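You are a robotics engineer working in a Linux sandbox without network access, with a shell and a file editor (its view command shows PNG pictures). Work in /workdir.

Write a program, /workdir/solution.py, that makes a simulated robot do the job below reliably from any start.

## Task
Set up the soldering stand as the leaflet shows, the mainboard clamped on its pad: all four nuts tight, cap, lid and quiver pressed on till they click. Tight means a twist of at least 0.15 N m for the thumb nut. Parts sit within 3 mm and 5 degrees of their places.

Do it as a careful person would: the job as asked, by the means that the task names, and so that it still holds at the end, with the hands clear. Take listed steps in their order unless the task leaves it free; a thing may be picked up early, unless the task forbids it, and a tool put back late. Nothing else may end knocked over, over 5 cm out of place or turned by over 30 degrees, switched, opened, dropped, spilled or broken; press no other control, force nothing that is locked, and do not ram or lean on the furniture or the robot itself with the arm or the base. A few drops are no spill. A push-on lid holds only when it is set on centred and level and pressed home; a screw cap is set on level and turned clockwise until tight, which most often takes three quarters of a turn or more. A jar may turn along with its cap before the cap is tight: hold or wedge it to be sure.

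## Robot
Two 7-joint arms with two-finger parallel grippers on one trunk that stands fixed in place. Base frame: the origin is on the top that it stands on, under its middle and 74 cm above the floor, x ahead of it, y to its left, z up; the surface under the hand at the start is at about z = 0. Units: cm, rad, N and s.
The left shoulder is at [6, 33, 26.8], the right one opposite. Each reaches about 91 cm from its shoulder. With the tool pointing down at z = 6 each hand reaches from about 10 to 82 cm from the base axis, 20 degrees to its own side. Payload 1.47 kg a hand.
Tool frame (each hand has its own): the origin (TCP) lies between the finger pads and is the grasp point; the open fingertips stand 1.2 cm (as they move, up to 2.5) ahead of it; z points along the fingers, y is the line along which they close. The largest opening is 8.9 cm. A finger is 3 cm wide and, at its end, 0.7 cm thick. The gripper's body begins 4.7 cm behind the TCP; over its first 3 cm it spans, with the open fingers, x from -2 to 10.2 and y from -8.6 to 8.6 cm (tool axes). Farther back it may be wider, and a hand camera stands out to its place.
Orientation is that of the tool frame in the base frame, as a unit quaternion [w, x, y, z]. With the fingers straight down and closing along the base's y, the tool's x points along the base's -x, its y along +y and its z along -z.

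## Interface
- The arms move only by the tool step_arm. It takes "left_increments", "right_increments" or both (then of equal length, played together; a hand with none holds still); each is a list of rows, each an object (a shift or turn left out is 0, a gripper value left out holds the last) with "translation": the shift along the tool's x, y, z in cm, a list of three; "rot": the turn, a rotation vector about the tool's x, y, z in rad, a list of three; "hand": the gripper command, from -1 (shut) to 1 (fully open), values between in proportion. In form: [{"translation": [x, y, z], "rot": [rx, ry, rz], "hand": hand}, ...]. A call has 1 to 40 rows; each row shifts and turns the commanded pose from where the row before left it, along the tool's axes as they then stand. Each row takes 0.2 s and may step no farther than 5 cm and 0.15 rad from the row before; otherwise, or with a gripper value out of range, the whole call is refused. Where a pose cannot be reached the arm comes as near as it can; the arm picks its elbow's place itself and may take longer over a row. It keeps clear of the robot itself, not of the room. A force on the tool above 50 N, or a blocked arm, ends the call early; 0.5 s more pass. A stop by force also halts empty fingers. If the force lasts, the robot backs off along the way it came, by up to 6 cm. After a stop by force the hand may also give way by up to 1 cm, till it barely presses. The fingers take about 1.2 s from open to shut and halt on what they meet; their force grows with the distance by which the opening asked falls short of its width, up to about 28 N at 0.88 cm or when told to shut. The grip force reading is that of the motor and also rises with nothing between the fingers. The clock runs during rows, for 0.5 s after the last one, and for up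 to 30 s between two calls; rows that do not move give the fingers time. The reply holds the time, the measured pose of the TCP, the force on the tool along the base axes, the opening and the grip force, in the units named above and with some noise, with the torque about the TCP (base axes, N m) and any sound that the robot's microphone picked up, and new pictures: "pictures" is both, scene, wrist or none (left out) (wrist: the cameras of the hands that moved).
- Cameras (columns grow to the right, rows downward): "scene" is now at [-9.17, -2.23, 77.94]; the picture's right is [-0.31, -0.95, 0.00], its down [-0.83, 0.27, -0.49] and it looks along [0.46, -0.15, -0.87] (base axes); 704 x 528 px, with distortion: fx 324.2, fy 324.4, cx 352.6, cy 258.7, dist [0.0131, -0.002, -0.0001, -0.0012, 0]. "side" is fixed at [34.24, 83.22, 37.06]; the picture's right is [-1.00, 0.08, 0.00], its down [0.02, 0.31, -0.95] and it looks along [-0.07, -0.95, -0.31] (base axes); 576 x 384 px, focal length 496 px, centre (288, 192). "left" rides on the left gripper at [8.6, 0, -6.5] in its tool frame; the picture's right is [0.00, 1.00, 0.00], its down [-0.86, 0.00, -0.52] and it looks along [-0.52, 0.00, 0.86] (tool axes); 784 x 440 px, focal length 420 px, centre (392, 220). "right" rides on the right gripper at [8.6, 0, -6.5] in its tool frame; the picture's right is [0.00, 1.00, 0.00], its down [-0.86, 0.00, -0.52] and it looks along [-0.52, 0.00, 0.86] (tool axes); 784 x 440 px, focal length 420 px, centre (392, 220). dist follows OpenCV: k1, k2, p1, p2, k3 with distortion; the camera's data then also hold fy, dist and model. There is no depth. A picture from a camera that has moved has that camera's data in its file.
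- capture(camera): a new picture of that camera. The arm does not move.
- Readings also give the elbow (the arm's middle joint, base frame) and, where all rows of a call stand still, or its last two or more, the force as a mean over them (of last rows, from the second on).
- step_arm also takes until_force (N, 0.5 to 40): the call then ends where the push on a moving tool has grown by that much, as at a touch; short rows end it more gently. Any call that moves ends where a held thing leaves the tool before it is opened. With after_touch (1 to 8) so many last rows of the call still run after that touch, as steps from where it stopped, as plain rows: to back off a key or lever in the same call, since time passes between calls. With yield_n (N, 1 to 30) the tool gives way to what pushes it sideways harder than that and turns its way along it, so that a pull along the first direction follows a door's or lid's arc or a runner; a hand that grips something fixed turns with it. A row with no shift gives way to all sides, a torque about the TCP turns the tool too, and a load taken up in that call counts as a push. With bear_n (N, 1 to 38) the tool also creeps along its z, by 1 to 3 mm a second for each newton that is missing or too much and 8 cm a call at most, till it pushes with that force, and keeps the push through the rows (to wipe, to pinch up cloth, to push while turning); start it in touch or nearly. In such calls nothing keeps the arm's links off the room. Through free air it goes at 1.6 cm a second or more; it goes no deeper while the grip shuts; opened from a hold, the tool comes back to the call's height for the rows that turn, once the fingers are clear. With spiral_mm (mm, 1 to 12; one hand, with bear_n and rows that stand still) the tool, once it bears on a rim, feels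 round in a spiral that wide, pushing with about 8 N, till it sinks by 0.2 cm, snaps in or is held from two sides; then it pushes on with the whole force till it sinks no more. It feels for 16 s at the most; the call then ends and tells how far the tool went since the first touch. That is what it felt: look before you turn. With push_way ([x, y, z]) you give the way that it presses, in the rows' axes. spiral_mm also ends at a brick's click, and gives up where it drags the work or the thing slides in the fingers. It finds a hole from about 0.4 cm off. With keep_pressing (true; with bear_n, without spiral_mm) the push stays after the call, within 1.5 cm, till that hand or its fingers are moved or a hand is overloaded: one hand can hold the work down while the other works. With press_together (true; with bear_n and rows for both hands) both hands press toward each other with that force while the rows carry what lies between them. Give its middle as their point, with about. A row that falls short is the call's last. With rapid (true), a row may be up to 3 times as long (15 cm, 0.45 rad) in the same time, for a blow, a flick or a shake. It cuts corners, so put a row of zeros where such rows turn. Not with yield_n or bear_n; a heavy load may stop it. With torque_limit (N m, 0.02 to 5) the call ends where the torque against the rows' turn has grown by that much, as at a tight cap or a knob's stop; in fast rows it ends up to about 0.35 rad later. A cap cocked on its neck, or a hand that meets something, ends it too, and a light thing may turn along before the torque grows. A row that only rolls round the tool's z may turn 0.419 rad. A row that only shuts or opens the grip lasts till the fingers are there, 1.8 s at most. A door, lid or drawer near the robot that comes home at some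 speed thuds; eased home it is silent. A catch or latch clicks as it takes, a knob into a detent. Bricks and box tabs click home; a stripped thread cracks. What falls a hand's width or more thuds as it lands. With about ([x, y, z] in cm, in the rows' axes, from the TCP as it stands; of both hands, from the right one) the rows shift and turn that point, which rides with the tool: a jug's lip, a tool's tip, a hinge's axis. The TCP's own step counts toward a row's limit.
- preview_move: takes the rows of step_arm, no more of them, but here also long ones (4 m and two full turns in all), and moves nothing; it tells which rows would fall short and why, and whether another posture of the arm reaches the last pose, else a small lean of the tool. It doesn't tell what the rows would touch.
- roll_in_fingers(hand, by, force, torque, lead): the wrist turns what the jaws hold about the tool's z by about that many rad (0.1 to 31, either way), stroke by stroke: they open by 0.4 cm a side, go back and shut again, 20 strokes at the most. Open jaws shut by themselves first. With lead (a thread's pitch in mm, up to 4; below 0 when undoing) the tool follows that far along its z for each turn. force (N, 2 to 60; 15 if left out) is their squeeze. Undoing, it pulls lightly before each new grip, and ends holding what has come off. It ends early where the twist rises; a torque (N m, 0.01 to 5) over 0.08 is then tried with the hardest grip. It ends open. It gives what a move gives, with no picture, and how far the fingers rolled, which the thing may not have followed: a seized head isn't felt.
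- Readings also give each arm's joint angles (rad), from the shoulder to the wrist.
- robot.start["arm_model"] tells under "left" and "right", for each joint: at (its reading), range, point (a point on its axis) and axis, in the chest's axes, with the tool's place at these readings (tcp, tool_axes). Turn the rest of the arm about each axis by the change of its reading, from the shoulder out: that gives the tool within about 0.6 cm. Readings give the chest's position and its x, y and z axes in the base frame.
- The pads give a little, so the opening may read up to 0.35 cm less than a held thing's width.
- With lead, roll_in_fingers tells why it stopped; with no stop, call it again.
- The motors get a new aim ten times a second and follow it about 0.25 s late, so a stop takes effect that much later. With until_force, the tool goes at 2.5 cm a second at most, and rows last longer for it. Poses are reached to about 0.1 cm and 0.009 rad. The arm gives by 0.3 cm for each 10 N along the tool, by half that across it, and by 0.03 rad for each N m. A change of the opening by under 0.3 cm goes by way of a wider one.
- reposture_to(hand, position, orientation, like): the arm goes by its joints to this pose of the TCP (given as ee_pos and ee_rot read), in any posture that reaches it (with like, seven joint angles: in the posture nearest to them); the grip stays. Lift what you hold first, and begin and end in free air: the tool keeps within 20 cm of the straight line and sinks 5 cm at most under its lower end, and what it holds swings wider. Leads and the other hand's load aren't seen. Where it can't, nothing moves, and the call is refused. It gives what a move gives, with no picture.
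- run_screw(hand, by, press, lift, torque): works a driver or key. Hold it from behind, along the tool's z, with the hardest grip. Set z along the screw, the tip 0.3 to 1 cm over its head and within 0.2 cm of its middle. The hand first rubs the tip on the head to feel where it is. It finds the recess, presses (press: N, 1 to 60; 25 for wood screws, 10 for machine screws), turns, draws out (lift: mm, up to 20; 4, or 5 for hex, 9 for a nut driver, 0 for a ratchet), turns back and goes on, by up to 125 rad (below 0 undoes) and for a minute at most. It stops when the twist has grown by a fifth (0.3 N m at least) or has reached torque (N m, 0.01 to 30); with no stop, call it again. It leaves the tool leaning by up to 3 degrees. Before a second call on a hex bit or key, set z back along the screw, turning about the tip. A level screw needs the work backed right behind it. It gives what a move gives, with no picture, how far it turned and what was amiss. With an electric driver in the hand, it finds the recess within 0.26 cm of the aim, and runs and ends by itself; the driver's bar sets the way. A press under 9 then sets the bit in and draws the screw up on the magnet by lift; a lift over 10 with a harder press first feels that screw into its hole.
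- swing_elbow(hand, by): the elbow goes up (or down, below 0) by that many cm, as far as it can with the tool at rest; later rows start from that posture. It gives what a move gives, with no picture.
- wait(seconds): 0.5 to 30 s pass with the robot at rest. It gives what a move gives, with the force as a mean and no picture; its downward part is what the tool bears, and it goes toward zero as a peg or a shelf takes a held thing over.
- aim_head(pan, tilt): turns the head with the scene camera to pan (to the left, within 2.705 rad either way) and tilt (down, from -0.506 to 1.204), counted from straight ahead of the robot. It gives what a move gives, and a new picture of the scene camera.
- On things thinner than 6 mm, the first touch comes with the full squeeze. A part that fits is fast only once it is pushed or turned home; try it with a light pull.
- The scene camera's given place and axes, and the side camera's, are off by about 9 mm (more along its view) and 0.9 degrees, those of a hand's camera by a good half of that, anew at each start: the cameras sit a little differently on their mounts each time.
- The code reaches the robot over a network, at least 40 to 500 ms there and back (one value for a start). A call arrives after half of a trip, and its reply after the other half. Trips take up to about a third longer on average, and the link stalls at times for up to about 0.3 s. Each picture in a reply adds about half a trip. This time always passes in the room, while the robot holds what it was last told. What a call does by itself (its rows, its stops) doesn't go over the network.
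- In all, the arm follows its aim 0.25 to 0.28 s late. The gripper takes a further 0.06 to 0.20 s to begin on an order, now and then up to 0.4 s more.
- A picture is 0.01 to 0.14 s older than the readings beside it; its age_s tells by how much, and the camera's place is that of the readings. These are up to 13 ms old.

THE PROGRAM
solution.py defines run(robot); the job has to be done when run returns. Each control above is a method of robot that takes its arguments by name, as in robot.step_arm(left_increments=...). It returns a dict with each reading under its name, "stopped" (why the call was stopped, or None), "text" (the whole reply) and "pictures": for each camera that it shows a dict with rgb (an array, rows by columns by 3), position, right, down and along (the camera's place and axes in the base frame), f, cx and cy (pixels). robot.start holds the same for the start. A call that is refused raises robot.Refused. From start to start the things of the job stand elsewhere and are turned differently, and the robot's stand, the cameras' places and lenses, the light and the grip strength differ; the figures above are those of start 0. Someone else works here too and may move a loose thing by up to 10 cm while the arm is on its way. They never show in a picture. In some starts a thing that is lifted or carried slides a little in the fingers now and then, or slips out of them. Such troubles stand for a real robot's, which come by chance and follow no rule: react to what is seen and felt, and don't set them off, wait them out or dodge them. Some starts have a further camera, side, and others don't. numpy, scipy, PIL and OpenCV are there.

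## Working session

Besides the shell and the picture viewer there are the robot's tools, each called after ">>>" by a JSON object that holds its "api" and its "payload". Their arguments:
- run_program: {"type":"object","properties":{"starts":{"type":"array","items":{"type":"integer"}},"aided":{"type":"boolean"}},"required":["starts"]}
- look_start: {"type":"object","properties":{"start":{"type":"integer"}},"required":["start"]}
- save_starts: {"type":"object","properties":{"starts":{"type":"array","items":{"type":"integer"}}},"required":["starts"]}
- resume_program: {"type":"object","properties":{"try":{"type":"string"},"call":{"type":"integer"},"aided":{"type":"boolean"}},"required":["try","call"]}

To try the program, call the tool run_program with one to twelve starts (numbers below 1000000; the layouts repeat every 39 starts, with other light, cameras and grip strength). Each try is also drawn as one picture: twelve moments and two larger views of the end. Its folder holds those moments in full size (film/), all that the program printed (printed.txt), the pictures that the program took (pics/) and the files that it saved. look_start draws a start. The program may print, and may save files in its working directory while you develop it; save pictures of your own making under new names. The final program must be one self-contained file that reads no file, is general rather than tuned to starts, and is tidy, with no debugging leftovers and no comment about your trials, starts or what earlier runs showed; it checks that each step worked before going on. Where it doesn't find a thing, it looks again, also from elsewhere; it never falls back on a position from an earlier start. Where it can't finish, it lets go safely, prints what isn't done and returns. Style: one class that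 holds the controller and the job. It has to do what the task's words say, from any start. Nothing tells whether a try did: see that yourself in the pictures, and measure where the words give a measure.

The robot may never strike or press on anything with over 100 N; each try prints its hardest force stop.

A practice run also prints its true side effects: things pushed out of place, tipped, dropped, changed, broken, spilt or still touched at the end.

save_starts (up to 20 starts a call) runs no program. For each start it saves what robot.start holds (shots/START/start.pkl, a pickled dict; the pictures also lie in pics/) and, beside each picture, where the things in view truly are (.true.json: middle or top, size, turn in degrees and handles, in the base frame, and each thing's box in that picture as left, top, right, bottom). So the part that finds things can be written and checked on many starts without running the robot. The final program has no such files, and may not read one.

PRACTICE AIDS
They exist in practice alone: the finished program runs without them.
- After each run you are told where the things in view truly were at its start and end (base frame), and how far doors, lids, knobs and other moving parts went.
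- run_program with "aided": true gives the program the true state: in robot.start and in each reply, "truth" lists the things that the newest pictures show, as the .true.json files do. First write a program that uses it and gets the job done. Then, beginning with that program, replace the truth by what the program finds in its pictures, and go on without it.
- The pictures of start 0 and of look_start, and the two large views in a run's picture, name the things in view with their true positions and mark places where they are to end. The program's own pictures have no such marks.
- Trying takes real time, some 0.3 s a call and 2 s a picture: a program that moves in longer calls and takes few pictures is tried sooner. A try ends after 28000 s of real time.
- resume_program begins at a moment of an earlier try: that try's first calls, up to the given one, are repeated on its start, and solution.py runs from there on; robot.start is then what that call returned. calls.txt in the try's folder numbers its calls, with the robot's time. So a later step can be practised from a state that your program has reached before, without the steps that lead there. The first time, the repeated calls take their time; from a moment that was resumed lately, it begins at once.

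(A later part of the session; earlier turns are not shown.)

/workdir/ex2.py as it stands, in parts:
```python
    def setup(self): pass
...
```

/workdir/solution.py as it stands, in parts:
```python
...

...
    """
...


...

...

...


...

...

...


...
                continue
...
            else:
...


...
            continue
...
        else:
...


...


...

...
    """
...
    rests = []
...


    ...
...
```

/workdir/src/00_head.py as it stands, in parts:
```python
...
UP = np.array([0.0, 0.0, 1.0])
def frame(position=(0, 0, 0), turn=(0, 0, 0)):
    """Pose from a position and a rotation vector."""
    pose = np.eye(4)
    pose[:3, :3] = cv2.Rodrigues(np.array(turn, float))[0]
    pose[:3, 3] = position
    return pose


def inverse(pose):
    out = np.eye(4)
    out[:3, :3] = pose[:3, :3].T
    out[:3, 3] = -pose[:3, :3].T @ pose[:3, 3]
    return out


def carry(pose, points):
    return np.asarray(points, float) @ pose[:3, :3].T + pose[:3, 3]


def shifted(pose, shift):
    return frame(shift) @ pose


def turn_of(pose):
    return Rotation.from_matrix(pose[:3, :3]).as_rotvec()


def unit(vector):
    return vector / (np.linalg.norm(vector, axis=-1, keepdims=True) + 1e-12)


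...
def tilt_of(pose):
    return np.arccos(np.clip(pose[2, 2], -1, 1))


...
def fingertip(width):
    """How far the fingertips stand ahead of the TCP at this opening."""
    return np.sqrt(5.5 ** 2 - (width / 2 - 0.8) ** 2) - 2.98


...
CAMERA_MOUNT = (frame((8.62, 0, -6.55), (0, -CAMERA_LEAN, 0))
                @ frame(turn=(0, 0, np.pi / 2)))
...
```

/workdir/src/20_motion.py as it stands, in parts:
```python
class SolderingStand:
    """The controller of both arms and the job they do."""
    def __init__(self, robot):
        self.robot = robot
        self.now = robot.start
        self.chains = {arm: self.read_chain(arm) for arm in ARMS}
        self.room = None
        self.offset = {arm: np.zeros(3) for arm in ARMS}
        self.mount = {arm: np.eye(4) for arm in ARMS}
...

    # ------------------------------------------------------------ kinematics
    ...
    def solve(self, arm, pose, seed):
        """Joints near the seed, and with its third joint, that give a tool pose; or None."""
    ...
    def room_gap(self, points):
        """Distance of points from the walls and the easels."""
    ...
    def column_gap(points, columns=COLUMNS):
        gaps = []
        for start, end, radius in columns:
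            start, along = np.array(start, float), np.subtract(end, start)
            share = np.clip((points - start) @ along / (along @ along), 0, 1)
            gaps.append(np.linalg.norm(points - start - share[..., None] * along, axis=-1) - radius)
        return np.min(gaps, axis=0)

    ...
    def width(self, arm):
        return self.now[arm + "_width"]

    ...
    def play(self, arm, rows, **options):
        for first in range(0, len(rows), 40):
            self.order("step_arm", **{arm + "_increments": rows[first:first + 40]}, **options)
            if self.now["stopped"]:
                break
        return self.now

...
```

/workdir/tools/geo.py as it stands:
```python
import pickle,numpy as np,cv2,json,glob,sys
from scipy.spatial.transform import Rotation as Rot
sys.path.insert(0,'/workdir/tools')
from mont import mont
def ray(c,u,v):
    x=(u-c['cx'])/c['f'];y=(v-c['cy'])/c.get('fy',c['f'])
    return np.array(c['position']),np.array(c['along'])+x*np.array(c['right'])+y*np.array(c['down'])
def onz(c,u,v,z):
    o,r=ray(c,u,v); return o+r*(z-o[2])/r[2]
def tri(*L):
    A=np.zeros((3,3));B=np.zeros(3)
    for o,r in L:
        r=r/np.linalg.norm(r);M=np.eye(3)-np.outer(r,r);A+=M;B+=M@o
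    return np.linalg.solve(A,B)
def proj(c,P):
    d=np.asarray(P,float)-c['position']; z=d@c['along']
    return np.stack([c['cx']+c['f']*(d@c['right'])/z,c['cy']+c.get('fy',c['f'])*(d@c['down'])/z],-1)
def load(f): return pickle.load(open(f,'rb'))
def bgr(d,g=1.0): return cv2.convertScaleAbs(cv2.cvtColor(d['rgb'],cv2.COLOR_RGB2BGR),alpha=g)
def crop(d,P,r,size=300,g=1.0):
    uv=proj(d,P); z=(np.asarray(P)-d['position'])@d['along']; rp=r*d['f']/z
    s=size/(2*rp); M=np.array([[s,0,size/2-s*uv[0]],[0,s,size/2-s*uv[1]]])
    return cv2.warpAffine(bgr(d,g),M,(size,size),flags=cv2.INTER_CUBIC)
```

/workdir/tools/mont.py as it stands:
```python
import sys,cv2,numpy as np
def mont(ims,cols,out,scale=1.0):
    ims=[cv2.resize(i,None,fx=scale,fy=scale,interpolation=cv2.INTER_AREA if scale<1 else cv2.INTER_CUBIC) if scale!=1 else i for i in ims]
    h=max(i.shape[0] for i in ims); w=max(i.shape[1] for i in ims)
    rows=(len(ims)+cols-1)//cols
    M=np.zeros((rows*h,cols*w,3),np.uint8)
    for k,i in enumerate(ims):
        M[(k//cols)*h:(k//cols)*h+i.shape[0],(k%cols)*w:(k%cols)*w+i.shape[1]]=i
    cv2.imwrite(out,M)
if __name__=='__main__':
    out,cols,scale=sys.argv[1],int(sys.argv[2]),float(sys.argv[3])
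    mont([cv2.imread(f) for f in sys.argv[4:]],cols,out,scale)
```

```bash
cd /workdir; cat > src/10_parts.py <<'E'

# ------------------------------------------------------------- solid models

SOLID = np.dtype([("pose", float, (4, 4)), ("height", float), ("round", bool), ("half", float, 2),
                  ("hole", float, 2), ("paint", "U6"), ("skip", "U5"), ("shade", float)])
NOTHING = np.zeros(0, SOLID)


def solid(x, y, bottom, top, half, hole=0.0, paint="", skip="", shade=0, pose=np.eye(4)):
    """An upright tube (half is a radius) or box (half is a pair), maybe with a hole through it.

    skip names the edges that do not show: T, B and S for top, bottom and sides,
    t and b for those of the hole.  shade is 1 where the solid is lighter than
    what is around it, and -1 where it is darker.
    """
    return np.array([(pose @ frame((x, y, bottom)), top - bottom, np.ndim(half) == 0,
                      half, hole, paint, skip, shade)], SOLID)


def placed(solids, pose):
    out = solids.copy()
    out["pose"] = pose @ solids["pose"]
    return out


def joined(groups):
    return np.concatenate([NOTHING, *groups])


def ray_hits(solids, eye, rays, shrink=0.0):
    """How far along each ray each solid is met (solids by rays); inf for a miss."""
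    turns = solids["pose"][:, :3, :3]
    start = (eye - solids["pose"][:, None, :3, 3]) @ turns
    (x, y, z), (u, v, w) = np.moveaxis(start, -1, 0), np.moveaxis(rays @ turns + 1e-9, -1, 0)
    flat = u * u + v * v
    nearest = -(x * u + y * v) / flat

    def span(half):
        a, b = half[:, :1], half[:, 1:]
        square = nearest ** 2 - (x * x + y * y - a * a) / flat
        chord = np.sign(square) * np.sqrt(np.abs(square))
        across, along = np.abs(a / u), np.abs(b / v)
        return (np.where(solids["round"][:, None], nearest - chord, np.maximum(-x / u - across, -y / v - along)),
                np.where(solids["round"][:, None], nearest + chord, np.minimum(across - x / u, along - y / v)))

    low, high = (shrink - z) / w, (solids["height"][:, None] - shrink - z) / w
    enter, leave = span(solids["half"] - shrink)
    enter, leave = np.maximum(enter, np.minimum(low, high)), np.minimum(leave, np.maximum(low, high))
    opens, closes = span(solids["hole"] + shrink)
    enter = np.where((solids["hole"][:, :1] > 0) & (opens <= enter) & (enter < closes), closes, enter)
    return np.where((enter < leave) & (leave > 0), enter, np.inf)


def distance_to(solids, points):
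    """Signed distance of each point from the nearest of the solids."""
    local = (points.reshape(-1, 3) - solids["pose"][:, None, :3, 3]) @ solids["pose"][:, :3, :3]
    x, y, z = np.abs(np.moveaxis(local, -1, 0) - np.outer(UP, solids["height"] / 2)[..., None])

    def corner(a, b):
        return np.hypot(np.maximum(a, 0), np.maximum(b, 0)) + np.minimum(np.maximum(a, b), 0)

    side = np.where(solids["round"][:, None], np.hypot(x, y) - solids["half"][:, :1],
                    corner(x - solids["half"][:, :1], y - solids["half"][:, 1:]))
    return corner(side, z - solids["height"][:, None] / 2).min(0, initial=99.0).reshape(points.shape[:-1])


def rims(solids, spacing, every=False):
    """Points on the edges of solids, each with its edge's way and its way to the darker side."""
    found = [np.zeros((0, 3, 3))]
    for one in solids:
        for half, names, outward in ((one["half"], "TB", 1), (one["hole"], "tb", -1)):
            if half[0] == 0:
                continue
            if one["round"]:
                count = int(np.clip(2 * np.pi * half[0] / spacing, 12, 48))
                angles = 2 * np.pi * np.arange(count) / count
                out = np.c_[np.cos(angles), np.sin(angles), 0 * angles]
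                ring = out * half[0]
            else:
                reach = 1.0 if every else 0.85
                sides = [(way, share) for way in ((1, 0), (0, 1), (-1, 0), (0, -1)) for share in
                         np.linspace(-reach, reach, int(np.clip(2 * half[abs(way[0])] / spacing, 4, 30)))]
                out = np.array([(a, b, 0) for (a, b), _ in sides], float)
                ring = np.array([(a - b * s, b + a * s, 0) for (a, b), s in sides]) * [*half, 0]
            for name, level in zip(names, (one["height"], 0)):
                if every or name not in one["skip"]:
                    rows = np.stack([ring + level * UP, np.cross(UP, out), out * outward * one["shade"]], 1)
                    found.append(carry_edges(one["pose"], rows))
    return np.concatenate(found)


def flanks(solids, eye, spacing):
    """As rims, for the upright edges and the outlines of tubes as seen from the eye."""
    found = [np.zeros((0, 3, 3))]
    for one in solids:
        if "S" in one["skip"] or one["height"] < 0.8:
            continue
        x, y, _ = carry(inverse(one["pose"]), eye)
        if one["round"]:
            angles = np.arctan2(y, x) + np.arccos(min(1.0, one["half"][0] / np.hypot(x, y))) * np.array([-1, 1])
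            feet = np.c_[np.cos(angles), np.sin(angles), 0 * angles] * one["half"][0]
        else:
            feet = np.array([(1, 1, 0), (-1, 1, 0), (-1, -1, 0), (1, -1, 0)]) * [*one["half"], 0]
        levels = one["height"] * np.linspace(0.12, 0.88, int(np.clip(one["height"] / spacing, 3, 30)))
        rows = np.zeros((len(levels), len(feet), 3, 3))
        rows[:, :, 0] = feet + levels[:, None, None] * UP
        rows[:, :, 1], rows[:, :, 2] = UP, unit(feet) * one["shade"] * one["round"]
        found.append(carry_edges(one["pose"], rows.reshape(-1, 3, 3)))
    return np.concatenate(found)


def carry_edges(pose, edges):
    out = edges @ pose[:3, :3].T
    out[:, 0] += pose[:3, 3]
    return out


def fingers(width, margin=0.0):
    """The fingers at an opening, in tool axes."""
    tip = fingertip(width)
    return joined(solid(0, side * (width + thick) / 2, -5.0, end + margin, (1.5 + margin, thick / 2 + margin))
                  for side in (-1, 1) for thick, end in ((0.7, tip), (1.3, tip - 2.2)))


# ---------------------------------------------------------------- the things

# Ranges of log(red / green), log(blue / green) and log(green), counted from the mat's.
PAINTS = {
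    "mat": [((-0.1, 0.09), (-0.12, 0.1), (-1.1, 0.6))],
    "white": [((0.11, 0.36), (-0.05, 0.24), (0.25, 9))],
    "grey": [((0.08, 0.32), (0.13, 0.5), (-0.75, 0.55))],
    "black": [((0.09, 0.6), (-0.02, 0.5), (-9, -0.5)), ((0.11, 0.3), (0.12, 0.32), (-9, -0.15))],
    "board": [((-2, 0.6), (0.17, 2), (-9, 0.3)), ((-2, 0.6), (-0.2, 2), (-9, -0.3))],
    "red": [((0.8, 9), (-0.55, 0.4), (-9, 9))],
    "orange": [((0.55, 9), (-9, -0.3), (-9, 9))],
    "gold": [((0.3, 0.8), (-9, -0.15), (-9, 9)), ((0.15, 0.4), (-9, 0.0), (0.7, 9))],
    "yellow": [((0.12, 0.48), (-9, -0.55), (-0.4, 9))],
    "blue": [((-9, 0.14), (0.45, 9), (-9, 9))],
    "green": [((-9, -0.3), (-9, -0.15), (-9, 9))],
}
BASE_TOP = 1.0
STUDS = [(-1.5 + x, y) for x in (-2.8, 2.8) for y in (-4.0, 4.0)]
STUD_TOP = 3.25
SPINDLE, TIN_WELL, POT_WELL = (-11.04, 3.25), (-11.0, -3.8), (6.8, 3.4)
WIPER_WELL, QUIVER_WELL = (7.0, -4.0), (12.2, 3.0)
QUIVER_TUBE = frame((0, 0.585, 1.65), (np.radians(25), 0, 0))
ALONG_X = frame(turn=(0, np.pi / 2, 0))


def kind(name, solids, fold=0, count=1, tips=(), lies=0.25, **more):
    """A kind of thing, made of solids in its own frame; the first bears the paint it is found by.

    fold is how often it looks the same in a turn about its z (0 if round), tips
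    are the ways it may have tipped over, and lies is the height of what it lies on.
    """
    solids = joined(solids)
    hull = rims(solids, 0.4, every=True)[:, 0]
    middle = carry(solids["pose"][0], UP * solids["height"][0] / 2)
    size = np.linalg.norm(hull - middle, axis=1).max()
    spacing = np.clip(size / 12, 0.12, 0.55)
    rests = []
    for tip in [(0, 0, 0), *tips]:
        level = abs(np.sin(np.radians(np.hypot(*tip[:2])))) < 0.01
        yaws = np.arange(0, 360 / max(fold, 1), 30 if fold == 0 else 15 if level else 20)
        rests += [frame(turn=(0, 0, np.radians(yaw))) @ frame(turn=np.radians(tip))
                  for yaw in (yaws[:1] if level and fold == 0 else yaws)]
    return SimpleNamespace(name=name, solids=solids, paint=solids["paint"][0], fold=fold, count=count,
                           hull=hull, middle=middle, size=size, spacing=spacing, rests=rests, lies=lies,
                           rims=rims(solids, spacing), **more)


def wall(place, height, half, thick):
    return solid(*place, BASE_TOP, BASE_TOP + height, half, np.subtract(half, thick), "grey", "BbS", 1)


BASE = kind("base", [
    solid(0, 0, 0, BASE_TOP, (14.5, 7), paint="grey", skip="S"),
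    wall((-1.5, 0), 0.25, (4.46, 3.16), 0.16), wall(TIN_WELL, 0.48, 2.3, 0.23), wall(POT_WELL, 0.5, 2.8, 0.33),
    wall(WIPER_WELL, 0.46, (2.48, 1.88), 0.18), wall(QUIVER_WELL, 0.6, (1.71, 1.71), 0.25),
    solid(*SPINDLE, BASE_TOP, 4.05, 0.83, skip="B", shade=1), solid(*SPINDLE, 4.05, 4.8, 0.425, skip="B", shade=1),
    *[solid(*stud, BASE_TOP, STUD_TOP, 0.3, skip="BT", shade=1) for stud in STUDS]], fold=1, lies=0.0, area=410)
TRAY = kind("tray", [solid(0, 0, 0, 0.5, (14, 9.5), paint="white", skip="BS", shade=1)],
            fold=2, count=2, lies=0.0, area=480)
PAD = kind("pad", [
    solid(0, 0, 0, 0.75, (4.2, 2.9), paint="red", skip="BS"),
    *[solid(x, 0, 0.75, 1.0, (0.25, 1.96), paint="red", skip="TBS") for x in (-3.53, 3.53)],
    *[solid(x, y, 0.75, 1.0, (0.83, 0.18), paint="red", skip="TBS") for x in (-2.34, 2.34) for y in (-2.61, 2.61)]],
    fold=2, area=50)
BOARD = kind("mainboard", [
    solid(0, 0, -0.2, -0.05, (2.98, 2.07), paint="board", skip="BS", shade=-1),
    solid(-0.13, -0.66, -0.05, 0.05, (0.4, 0.38), skip="BS", shade=1),
    solid(-0.6, 0.72, -0.05, 0.05, (0.55, 0.55), skip="BS"),
    solid(-1.92, 0.57, -0.05, 0.05, (0.66, 0.74), skip="BS")], fold=1, lies=1.3, area=24)
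BAR = kind("bar", [
    solid(0, 0, 0, 0.5, (0.68, 5.0), paint="grey", skip="S"),
    *[solid(0, y, 0.48, 0.5, 0.38, skip="BS", shade=-1) for y in (-4, 4)]], fold=2, count=2, lies=1.3, area=14)
SPACER = kind("spacer", [solid(0, 0, 0, 1.05, 0.7, 0.34, "black", shade=-1)],
              count=4, tips=[(45, 0, 0), (90, 0, 0)], area=1.8)
NUT = kind("nut", [solid(0, 0, 0.4, 1.3, 1.08, 0.31, "gold"), solid(0, 0, 0, 0.4, 0.65, 0.31, "gold", "Tt")],
           count=4, tips=[(40, 0, 0), (90, 0, 0), (180, 0, 0)], area=3.8)
TIN = kind("tin", [solid(0, 0, 0, 1.7, 1.9, paint="orange"), solid(0, 0, 1.69, 1.71, 1.5, skip="BS", shade=1)],
           tips=[(90, 0, 0)], area=12)
REEL = kind("reel", [
    solid(0, 0, 2.55, 2.7, 2.62, 0.96, "blue", "bB"), solid(0, 0, 0, 0.15, 2.62, 0.96, "blue", "tbT"),
    solid(0, 0, 0.15, 2.55, 2.27, 0.96, skip="TBtb")], tips=[(90, 0, 0)], area=22)
CAP = kind("cap", [solid(0, 0, 0, 1.2, 1.28, paint="black", shade=-1)], tips=[(90, 0, 0)], area=5.8)
WIPER = kind("wiper", [solid(0, 0, 0, 1.4, (2.2, 1.6), paint="yellow")], fold=2, area=15.5)
POT = kind("pot", [
    solid(0, 0, 1.9, 2.2, 1.9, paint="gold", skip="TBS"), solid(0, 0, 0, 2.1, 2.4, 1.93, skip="tb"),
    solid(0, 0, 2.1, 2.8, 2.16, 1.93, skip="Bb")], area=10)
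LID = kind("lid", [solid(0, 0, 0.9, 1.1, 2.49, 1.35, "black", "BSb", -1),
                   solid(0, 0, 0, 1.1, 2.49, 2.2, "black", "Ttb", -1)], tips=[(180, 0, 0)], area=19)
QUIVER = kind("quiver", [
    solid(0, 0, 0, 1.62, (1.37, 1.37), paint="black", shade=-1),
    solid(0, 0, -0.4, 5.57, 0.95, 0.55, skip="Bb", pose=QUIVER_TUBE)], fold=1,
    tips=[(79, 0, 0), (-90, 0, 0), (0, 90, 0), (0, -90, 0)], area=5)
IRON = kind("iron", [
    solid(0, 0, -8.7, 3.55, 0.76, paint="green", pose=ALONG_X),
    solid(0, 0, 3.55, 8.4, 0.18, skip="TB", pose=ALONG_X)], fold=1, lies=1.35, area=18)
# The order in which they are looked for: what is found hides its own pixels from the later ones.
KINDS = [BASE, TRAY, PAD, REEL, WIPER, IRON, TIN, POT, BOARD, BAR, LID, CAP, QUIVER, NUT, SPACER]

E
cat > src/30_vision.py <<'E'

    # ---------------------------------------------------------------- pictures

    def view_of(self, arm, picture, width):
        """A hand camera's picture, made ready for fitting."""
        seen = frame(picture["position"], Rotation.from_matrix(
            np.transpose([picture["right"], picture["down"], picture["along"]])).as_rotvec())
        image = cv2.GaussianBlur(picture["rgb"].astype(np.float32), (0, 0), 0.7)
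        colours = np.log(cv2.GaussianBlur(image, (0, 0), 0.6) + 1)
        colours = np.dstack([colours[..., [0, 2]] - colours[..., 1:2], colours[..., 1]])
        sample = colours[::4, ::4].reshape(-1, 3)
        sample = sample[sample[:, 2] > 3.6]
        tint = self.tint.get(arm, (-0.19, -0.19, 4.45))
        for near in (0.12, 0.07, 0.06):
            mat = sample[np.linalg.norm(sample[:, :2] - tint[:2], axis=1) < near]
            tint = np.median(mat, axis=0) if len(mat) > 1500 else tint
        self.tint.setdefault(arm, tint)
        tool = seen @ inverse(CAMERA_MOUNT)
        return SimpleNamespace(arm=arm, seen=seen, tool=tool, image=image, colours=colours - np.float32(tint),
                               focal=picture["f"], centre=np.array([picture["cx"], picture["cy"]]),
                               fingers=placed(fingers(width, 0.1 if arm in self.calibrated else 0.7), tool))

    def look(self, arm):
        """The picture that came with the arm's last move, or else a new one."""
        if arm not in (self.now.get("pictures") or {}):
            self.play(arm, [{}], pictures="wrist")
        view = self.view_of(arm, self.now["pictures"][arm], self.width(arm))
        self.offset[arm] = view.tool[:3, 3] - self.now[arm + "_ee_pos"]
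        return view

    def camera(self, view):
        return view.seen @ self.mount[view.arm]

    def pixels(self, view, points):
        local = carry(inverse(self.camera(view)), points)
        return view.focal * local[..., :2] / np.maximum(local[..., 2:], 0.5) + view.centre

    def rays(self, view, pixels):
        """The camera's place, and the ways from it through some pixels."""
        camera = self.camera(view)
        local = np.c_[(pixels - view.centre) / view.focal, np.ones(len(pixels))]
        return camera[:3, 3], unit(local @ camera[:3, :3].T)

    @staticmethod
    def inside(view, pixels, border=3):
        return (np.abs(pixels - view.centre) < view.centre - border).all(-1)

    def visible(self, view, points, solids=NOTHING):
        eye = self.camera(view)[:3, 3]
        hits = ray_hits(joined([solids, view.fingers]), eye, points - eye, 0.012).min(0)
        return (hits > 1) & self.inside(view, self.pixels(view, points))

    @staticmethod
    def sample(image, pixels):
        pixels = pixels.astype(np.float32)
        return cv2.remap(image, pixels[..., 0], pixels[..., 1], cv2.INTER_LINEAR, borderMode=cv2.BORDER_REPLICATE)

    @staticmethod
    def likeness(colours, paint):
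        """How well colours match a paint, from 0 to 1."""
        best = 0.0
        for ranges in PAINTS[paint]:
            low, high = np.float32(ranges).T
            within = np.minimum(colours - low, high - colours) / np.float32((0.06, 0.06, 0.2))
            best = np.maximum(best, np.clip(within.min(-1) + 0.5, 0, 1))
        return best

    # ------------------------------------------------------------ model fitting

    def match(self, kind, pose, view, hidden, reach):
        """For the model's visible edge points, the picture's edge within reach (cm) of each."""
        eye = self.camera(view)[:3, 3]
        local = np.concatenate([kind.rims, flanks(kind.solids, carry(inverse(pose), eye), kind.spacing)])
        edges = carry_edges(pose, local)
        shows = self.visible(view, edges[:, 0], joined([placed(kind.solids, pose), hidden]))
        if not shows.any():
            return None
        local, edges = local[shows], edges[shows]
        at = self.pixels(view, edges[:, 0])
        along = unit(self.pixels(view, edges[:, 0] + 0.01 * edges[:, 1]) - at)
        normal = along[:, ::-1] * [-1, 1]
        darker = np.sign(((self.pixels(view, edges[:, 0] + 0.01 * edges[:, 2]) - at) * normal).sum(1))
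        span = max(2.0, reach * view.focal / np.linalg.norm(carry(pose, kind.middle) - eye))
        steps = np.arange(-int(2 * span) - 3, int(2 * span) + 4) / 2
        line = at[:, None] + steps[:, None] * normal[:, None]
        profile = sum(self.sample(view.image, line + aside * along[:, None]) for aside in (-1.5, 0, 1.5)) / 3
        change, steps = profile[:, 2:] - profile[:, :-2], steps[1:-1]
        slope = np.linalg.norm(change, axis=2) * (change.sum(2) * darker[:, None] <= 0)
        peaks = (slope[:, 1:-1] >= slope[:, 2:]) & (slope[:, 1:-1] > slope[:, :-2])
        worth = peaks * slope[:, 1:-1] ** 0.7 * np.exp(-(steps[1:-1] / span) ** 2)
        best, rows = worth.argmax(1) + 1, np.arange(len(at))
        before, top, after = (slope[rows, best + k] for k in (-1, 0, 1))
        miss = steps[best] + np.clip(0.25 * (before - after) / np.minimum(before + after - 2 * top, -1e-3), -0.5, 0.5)
        return SimpleNamespace(view=view, points=local[:, 0], found=at + miss[:, None] * normal, normal=normal,
                               miss=miss, weight=np.clip((top - 1.5) / 9, 0, 1) * (worth.max(1) > 0), span=span)

    def adjust(self, kind, pose, matches, prior=None, calibrate=False):
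        """The pose, and if asked the camera's mount, that best explain the matched edges.

        A prior is a pose to stay near, and the weights of the shifts and turns from it
        along the axes of some frame.
        """
        matches = [match for match in matches if match]
        centre, axes, weights = prior or (pose, np.eye(4), np.ones(6))
        for _ in range(4 if matches else 0):
            middle = carry(pose, kind.middle)
            normal, right = np.diag([3, 3, 3, 9, 9, 9] * 2).astype(float), np.zeros(12)
            for match in matches:
                camera, points = self.camera(match.view), carry(pose, match.points)
                local = carry(inverse(camera), points)
                miss = ((self.pixels(match.view, points) - match.found) * match.normal).sum(1)
                slant = (match.normal * local[:, :2]).sum(1) / local[:, 2]
                rate = np.c_[match.normal, -slant] * match.view.focal / local[:, 2:]
                world = rate @ camera[:3, :3].T
                rates = np.c_[world, np.cross(points - middle, world), -rate, -np.cross(local, rate)]
                trust = match.weight ** 2 / (1 + (miss / max(0.5, match.span / 4)) ** 2)
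                normal += rates.T @ (rates * trust[:, None])
                right -= rates.T @ (miss * trust)
            both = np.kron(np.eye(2), axes[:3, :3])
            stiffness = both @ np.diag(weights) @ both.T
            normal[:6, :6] += stiffness
            right[:6] += stiffness @ np.r_[carry(centre, kind.middle) - middle, turn_of(centre @ inverse(pose))]
            count = 12 if calibrate else 6
            step = np.linalg.solve(normal[:count, :count], right[:count])
            pose = frame(middle + step[:3], step[3:6]) @ shifted(pose, -middle)
            if calibrate:
                arm = matches[0].view.arm
                self.mount[arm] = self.mount[arm] @ frame(step[6:9], step[9:])
        return pose

    def fit(self, kind, pose, views, hidden=NOTHING, reaches=(0.4, 0.2, 0.1), prior=None):
        """Refine a pose on the edges; also gives the share of the model's edges that were met."""
        for reach in reaches:
            pose = self.adjust(kind, pose, [self.match(kind, pose, view, hidden, reach) for view in views], prior)
        matches = [self.match(kind, pose, view, hidden, 0.0) for view in views]
        met = [match.weight ** 0.5 / (1 + (match.miss / 1.2) ** 4) for match in matches if match]
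        return pose, sum(one.sum() for one in met) / (sum(len(one) for one in met) + 8)

    def window(self, kind, view, spot, hidden):
        """A grid of rays round a spot, with the colours they see."""
        eye = self.camera(view)[:3, 3]
        count = 56 if kind in (BAR, IRON) else 32
        half = (min(kind.size, 3 * np.sqrt(kind.area)) * 1.1 + 0.5) * view.focal / np.linalg.norm(spot - eye)
        steps = np.linspace(-half, half, count)
        grid = np.stack(np.meshgrid(steps, steps), -1) + self.pixels(view, spot)
        colours, grid = self.sample(view.colours, grid).reshape(-1, 3), grid.reshape(-1, 2)
        rays = self.rays(view, grid)[1]
        clear = ray_hits(joined([hidden, view.fingers]), eye, rays).min(0) > np.linalg.norm(spot - eye) + 2
        return SimpleNamespace(eye=eye, rays=rays, count=count, clear=clear & self.inside(view, grid, 0),
                               like=self.likeness(colours, kind.paint))

    @staticmethod
    def overlap(kind, pose, windows):
        """How well the model's paint covers that of the pictures, and the shift that would centre it."""
        common, either, normal, right = 0.0, 8.0, np.diag([1e-3, 1e-3, 0.02]), np.zeros(3)
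        solids = placed(kind.solids, pose)
        for window in windows:
            hits = ray_hits(solids, window.eye, window.rays)
            covered = np.isfinite(hits.min(0))
            painted = covered & (solids["paint"][hits.argmin(0)] == kind.paint)
            around = cv2.dilate(painted.reshape(window.count, -1).astype(np.uint8), np.ones((7, 7))).ravel() > 0
            painted &= window.clear
            like = window.like * (painted | around & ~covered & window.clear)
            common += like[painted].sum()
            either += painted.sum() + like[~painted].sum()
            if painted.any() and like.sum() > 2:
                ray = unit(window.rays[painted].mean(0))
                across = np.eye(3) - np.outer(ray, ray)
                normal += across
                right += across @ unit(like @ window.rays) * np.linalg.norm(carry(pose, kind.middle) - window.eye)
        return common / either, np.linalg.solve(normal, right)

    def identify(self, kind, views, spot, hidden, hint=None, tries=4):
        """The pose in which a thing of this kind fits best at a spot, and how well, from 0 to 1."""
        around = carry(frame(spot), kind.size * 0.6 * np.array([(0, 0, 0), (1, 0, 0), (-1, 0, 0), (0, 1, 0), (0, -1, 0)]))
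        shares = [self.visible(view, around, hidden).mean() for view in views]
        views = [views[k] for k in np.argsort(shares)[::-1][:3] if shares[k] >= max(0.3, max(shares) - 0.45)]
        if not views:
            return frame(spot), 0.0
        windows = [self.window(kind, view, spot, hidden) for view in views]
        guesses = []
        for rest in kind.rests:
            pose = shifted(rest, spot - carry(rest, kind.middle))
            for _ in range(2):
                share, shift = self.overlap(kind, pose, windows)
                pose = shifted(pose, shift)
            guesses.append((share + 0.2 * (rest is kind.rests[0] and kind.fold == 0), pose))
        guesses = [pose for _, pose in sorted(guesses, key=lambda guess: -guess[0])[:tries]]
        results = []
        for guess in guesses + ([] if hint is None else [hint]):
            prior = guess, np.eye(4), np.array([0, 0, 20, 30 * kind.size ** 2, 30 * kind.size ** 2, 0])
            reaches = (kind.size / 10,) * (kind.size > 5) + (0.4, 0.3, 0.2, 0.1)
            pose, met = self.fit(kind, guess, views, hidden, reaches, prior)
            lowest = carry(pose, kind.hull)[:, 2].min()
            afloat = max(0.0, -0.3 - lowest, lowest - max(kind.lies, 1.0) - 0.5)
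            results.append((pose, (met + self.overlap(kind, pose, windows)[0]) / 2 - 0.2 * afloat
                            - 0.02 * min(tilt_of(pose), 1.0)))
        return max(results, key=lambda result: result[1])

    def spots(self, kind, views, hidden):
        """Places where the views show a patch of about the kind's colour and size."""
        level = kind.lies + kind.middle[2] - kind.hull[:, 2].min()
        found = []
        for view in views:
            mask = (self.likeness(view.colours, kind.paint) > 0.5).astype(np.uint8)
            for one in joined([view.fingers, hidden]):
                outline = self.pixels(view, rims(one[None], 9.0, every=True)[:, 0])
                cv2.fillConvexPoly(mask, cv2.convexHull(np.int32(outline)), 0)
            scale = view.focal / np.linalg.norm(self.camera(view)[2, 3] - level)
            mask = cv2.morphologyEx(mask, cv2.MORPH_CLOSE, np.ones((3, 3)))
            mask = cv2.morphologyEx(mask, cv2.MORPH_OPEN, np.ones((max(2, int(scale * min(0.4, kind.area / 40))),) * 2))
            for contour in cv2.findContours(mask, cv2.RETR_EXTERNAL, cv2.CHAIN_APPROX_SIMPLE)[0]:
                if cv2.contourArea(contour) < 8:
                    continue
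                eye, rays = self.rays(view, cv2.convexHull(contour)[:, 0])
                if rays[:, 2].max() > -0.2:
                    continue
                patch = cv2.moments(np.float32(eye + rays * (level - eye[2]) / rays[:, 2:])[:, :2].copy())
                ratio = patch["m00"] / kind.area
                if 0.25 < ratio < 3.0:
                    spot = np.array([patch["m10"] / patch["m00"], patch["m01"] / patch["m00"], level])
                    if self.on_bench(spot, eye):
                        found.append((abs(np.log(ratio)), spot))
        kept = []
        for _, spot in sorted(found, key=lambda entry: entry[0]):
            if all(np.linalg.norm(spot - other) > max(1.2, 0.4 * np.sqrt(kind.area)) for other in kept):
                kept.append(spot)
        return kept

    def on_bench(self, spot, eye):
        """Whether a spot seen from the eye is at this workplace, and no part of the room or the robot."""
        sight = spot + np.linspace(0, 1, 25)[:, None] * (eye - spot)
        return (self.room_gap(sight).min() > 1.0 and self.column_gap(sight).min() > 0.8
                and spot[0] > -2 and spot[1] < self.room.right + BENCH_WIDTH)

    def find(self, kind, views, hidden, count, spots=None):
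        """The best few things of a kind in the views."""
        spots = self.spots(kind, views, hidden) if spots is None else spots
        results = [self.identify(kind, views, spot, hidden) for spot in spots[:count + 8]]
        things = []
        for pose, score in sorted(results, key=lambda result: -result[1]):
            self.note("   ", kind.name, pose[:3, 3].round(1), round(np.degrees(tilt_of(pose))), round(score, 2))
            apart = all(np.linalg.norm(carry(pose, kind.middle) - self.middle(thing)) > 1.1 + (kind is TRAY) * 12
                        for thing in things)
            if score > SURE_ENOUGH and apart and len(things) < count:
                things.append(SimpleNamespace(kind=kind, pose=pose, score=score, seat=None))
        return things

    @staticmethod
    def middle(thing):
        return carry(thing.pose, thing.kind.middle)

    @staticmethod
    def solids_of(things):
        return joined(placed(thing.kind.solids, thing.pose) for thing in things if thing.kind is not TRAY)
E
cat >> src/00_head.py <<'E'
BENCH_WIDTH = 116.0
SURE_ENOUGH = 0.4
E
python3 - <<'E'
s=open('/workdir/src/20_motion.py').read()
s=s.replace("        self.setup()\n","        self.calibrated = set()\n        self.tint = {}\n        self.things = []\n")
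open('/workdir/src/20_motion.py','w').write(s)
E
cat > build.sh <<'E'
#!/bin/bash
# build.sh [tail file] : solution.py from src/
cd /workdir; cat src/[0-8]*.py ${1:-src/90_dev.py} > solution.py
E
chmod +x build.sh
cat > src/90_dev.py <<'E'

    def note(self, *a):
        print(round(self.now['t'], 1), *a)
E
./build.sh
cat > tools/vis.py <<'E'
import sys,time; sys.path.insert(0,'/workdir/tools'); sys.path.insert(0,'/workdir')
from geo import load,mont,glob,json
from solution import *
np.set_printoptions(suppress=True,linewidth=160,precision=2)
def stand(n):
    return SolderingStand(SimpleNamespace(start=load(f'/workdir/shots/{n%39}/start.pkl')))
def draw(s,view,kind,pose,size=220,r=None,g=1.3,txt='',hidden=NOTHING):
    c=carry(pose,kind.middle);eye=s.camera(view)[:3,3];u=s.pixels(view,c);r=r or kind.size*1.15+.6
    k=size/(2*r*420/np.linalg.norm(c-eye));A=np.array([[k,0,size/2-k*u[0]],[0,k,size/2-k*u[1]]])
    im=cv2.warpAffine(cv2.convertScaleAbs(view.image[...,::-1],alpha=g),A,(size,size),flags=cv2.INTER_CUBIC)
    m=s.match(kind,pose,view,hidden,0.)
    if m:
        for p in s.pixels(view,carry(pose,m.points))@A[:,:2].T+A[:,2]: cv2.circle(im,(int(p[0]*8),int(p[1]*8)),7,(255,0,255),-1,cv2.LINE_AA,3)
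    cv2.putText(im,txt,(2,12),0,.4,(0,255,255),1)
    return im
def classmap(s,view):
    cols=dict(mat=(60,90,60),white=(230,230,230),grey=(140,140,140),black=(200,0,200),red=(0,0,255),orange=(0,120,255),gold=(0,180,220),yellow=(0,255,255),blue=(255,80,0),green=(0,255,0))
    out=np.zeros(view.image.shape,np.uint8)
    for p,c in cols.items(): out[s.likeness(view.colours,p)>.5]=c
    return out
def survey(n):
    s=stand(n);sv=load(sorted(glob.glob(f'/workdir/runs/*_start{n}/survey.pkl'))[-1]);s.room=SimpleNamespace(**sv['room'])
    return s,[s.view_of(w['arm'],w['pic'],8.88) for w in sv['views']]
E
python3 - <<'E'
import sys;sys.path.insert(0,'/workdir/tools')
from vis import *
ims=[]
for n,k in((8,1),(27,2),(30,2),(13,3)):
    s,V=survey(n);ims+=[V[k].image[...,::-1].astype(np.uint8),classmap(s,V[k])]
mont(ims,2,'/workdir/view/a.png')
E
```

```text
(no output)
```

View /workdir/view/a.png

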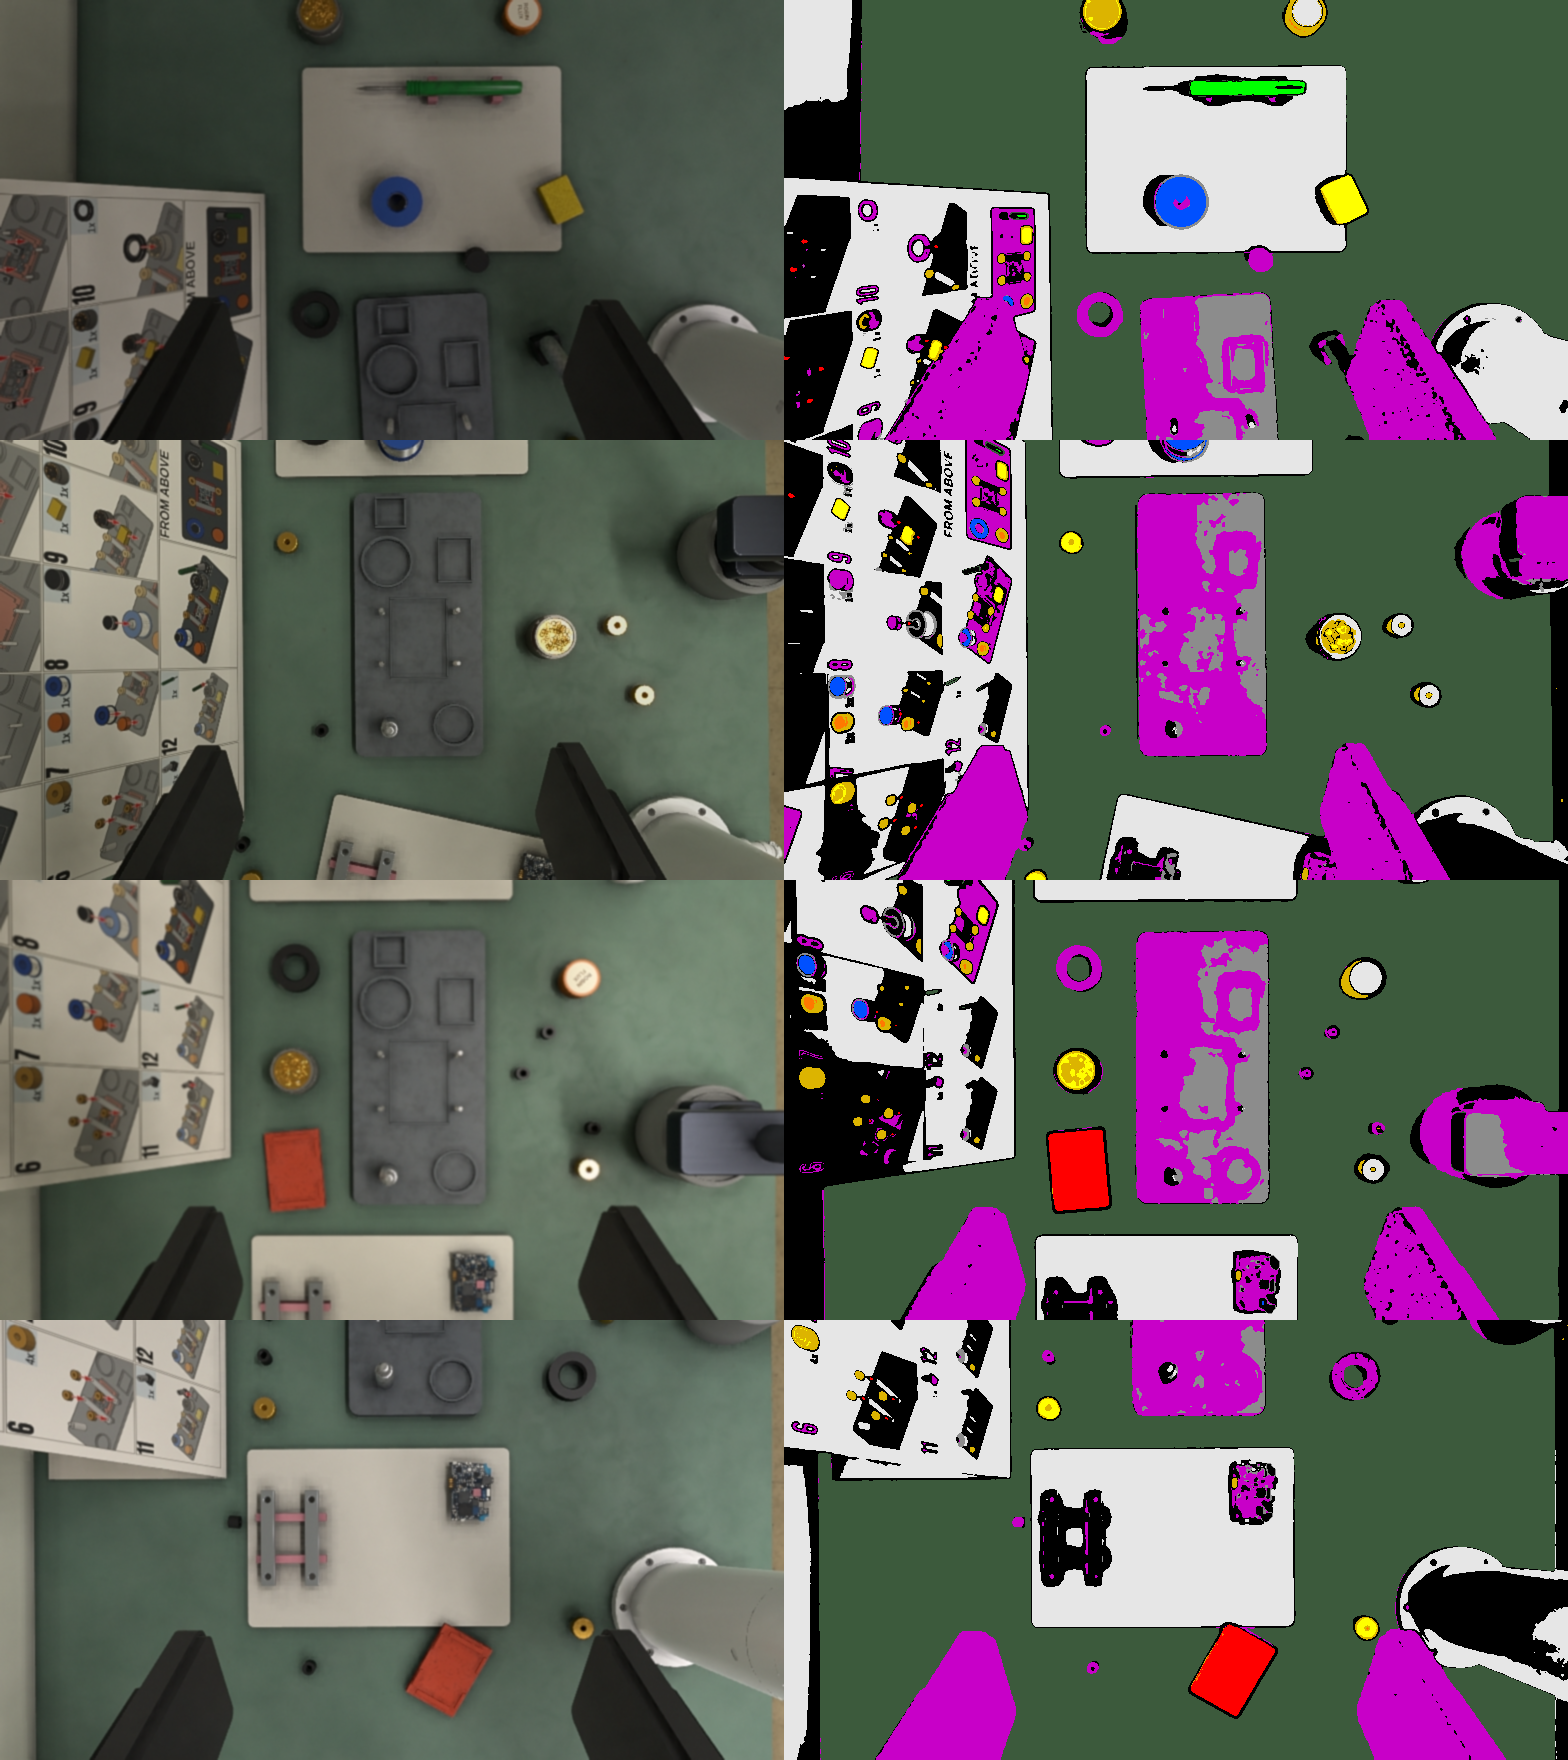

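```bash
cd /workdir
cat > tools/col2.py <<'E'
from vis import *
from collections import defaultdict
D=defaultdict(list)
for n in (13,15,25,27,28,32,7,29,20,30,21,8):
    s,V=survey(n);T=json.load(open(glob.glob(f'/workdir/shots/{n}/pics/*scene.true.json')[0]))['things']
    for t in T:
        c=np.array(t['centre'])
        for v in V:
            u=s.pixels(v,c)
            if not(20<u[1]<275): continue
            x,y=u.astype(int);W=v.colours[y-14:y+15,x-14:x+15].reshape(-1,3)
            if len(W)==0: continue
            nm=t['name']
            if nm=='black spacer':
                W2=W[np.argsort(W[:,2])];D[nm].append(W2[20:100].mean(0));D['spacer bg'].append(W2[-300:].mean(0))
            if nm=='thumb nut': D[nm].append(np.median(W[np.argsort(np.abs(W[:,0])+np.abs(W[:,1]-.05)+ (W[:,2]>.7))[-200:]],0))
            if nm=='clamp bar':
                x,y=s.pixels(v,c).astype(int);W=v.colours[y-8:y+8,x-14:x+15].mean(0);k=np.convolve(W[:,1]-W[:,0],np.ones(7),'same').argmax();D[nm].append(W[k]);
                W=v.colours[y-8:y+8,x-24:x+25].mean(0);D['bar shade'].append(W[min(48,k+10+11)])
            if nm=='soldering stand base': D[nm].append(np.median(W,0))
            if nm=='sealed rosin tin':
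                W=v.colours[y-28:y+28,x-28:x+28].reshape(-1,3)
                if len(W): D[nm].append(np.median(W[np.argsort(W[:,0])[-200:]],0))
            if nm in('tip wiper','brass wool pot','large solder reel','small heat pad','customer mainboard'): D[nm].append(np.median(W,0))
for k,v in D.items(): print(k,len(v),*[np.percentile(np.array(v)[:,i],[0,5,50,95,100]) for i in range(3)])
N=np.array(D['thumb nut']);print(N[N[:,2]>.5].T)
E
cd tools; python3 col2.py
```

```text
soldering stand base 12 [0.14 0.14 0.14 0.15 0.15] [0.15 0.15 0.16 0.16 0.16] [-0.2  -0.17 -0.12 -0.09 -0.09]
small heat pad 13 [1.1  1.11 1.16 1.18 1.18] [-0.24 -0.24 -0.23 -0.21 -0.2 ] [-0.57 -0.57 -0.47 -0.42 -0.41]
customer mainboard 13 [0.16 0.16 0.17 0.19 0.19] [0.14 0.14 0.16 0.17 0.18] [-0.59 -0.58 -0.34 -0.19 -0.18]
black spacer 61 [0.01 0.05 0.11 0.21 0.24] [-0.05 -0.03  0.05  0.08  0.1 ] [-1.95 -1.83 -1.25 -0.88 -0.76]
spacer bg 61 [-0.03 -0.02  0.01  0.22  0.22] [-0.03 -0.02  0.    0.07  0.09] [-0.41 -0.24 -0.03  0.58  0.72]
clamp bar 44 [0.16 0.16 0.17 0.18 0.22] [0.08 0.1  0.11 0.13 0.14] [-0.12  0.09  0.13  0.23  0.27]
bar shade 44 [0.17 0.21 0.23 0.27 0.34] [0.06 0.07 0.08 0.11 0.11] [-0.23 -0.11  0.17  0.36  0.39]
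large solder reel 13 [-0.38 -0.37 -0.26 -0.02  0.02] [0.52 0.58 0.77 0.81 0.82] [-0.66 -0.48 -0.29  0.03  0.17]
sealed rosin tin 12 [0.57 0.57 0.58 0.66 0.68] [-0.69 -0.66 -0.35 -0.3  -0.29] [-0.85 -0.58 -0.06  0.13  0.15]
brass wool pot 15 [0.21 0.22 0.47 0.51 0.51] [-0.91 -0.9  -0.76 -0.1  -0.07] [-0.18 -0.16 -0.03  0.63  0.69]
tip wiper 13 [0.28 0.3  0.33 0.35 0.35] [-1.32 -1.29 -1.25 -1.09 -0.95] [0.02 0.17 0.45 0.57 0.65]
thumb nut 32 [0.18 0.19 0.46 0.47 0.48] [-0.91 -0.9  -0.8   0.04  0.1 ] [-0.14 -0.08  0.02  0.93  0.96]
[[ 0.2   0.19  0.32  0.19  0.18  0.23  0.19  0.21  0.34]
 [-0.19  0.06 -0.49  0.01 -0.29 -0.11  0.1  -0.05 -0.51]
 [ 0.92  0.86  0.8   0.83  0.84  0.96  0.88  0.92  0.94]]
```

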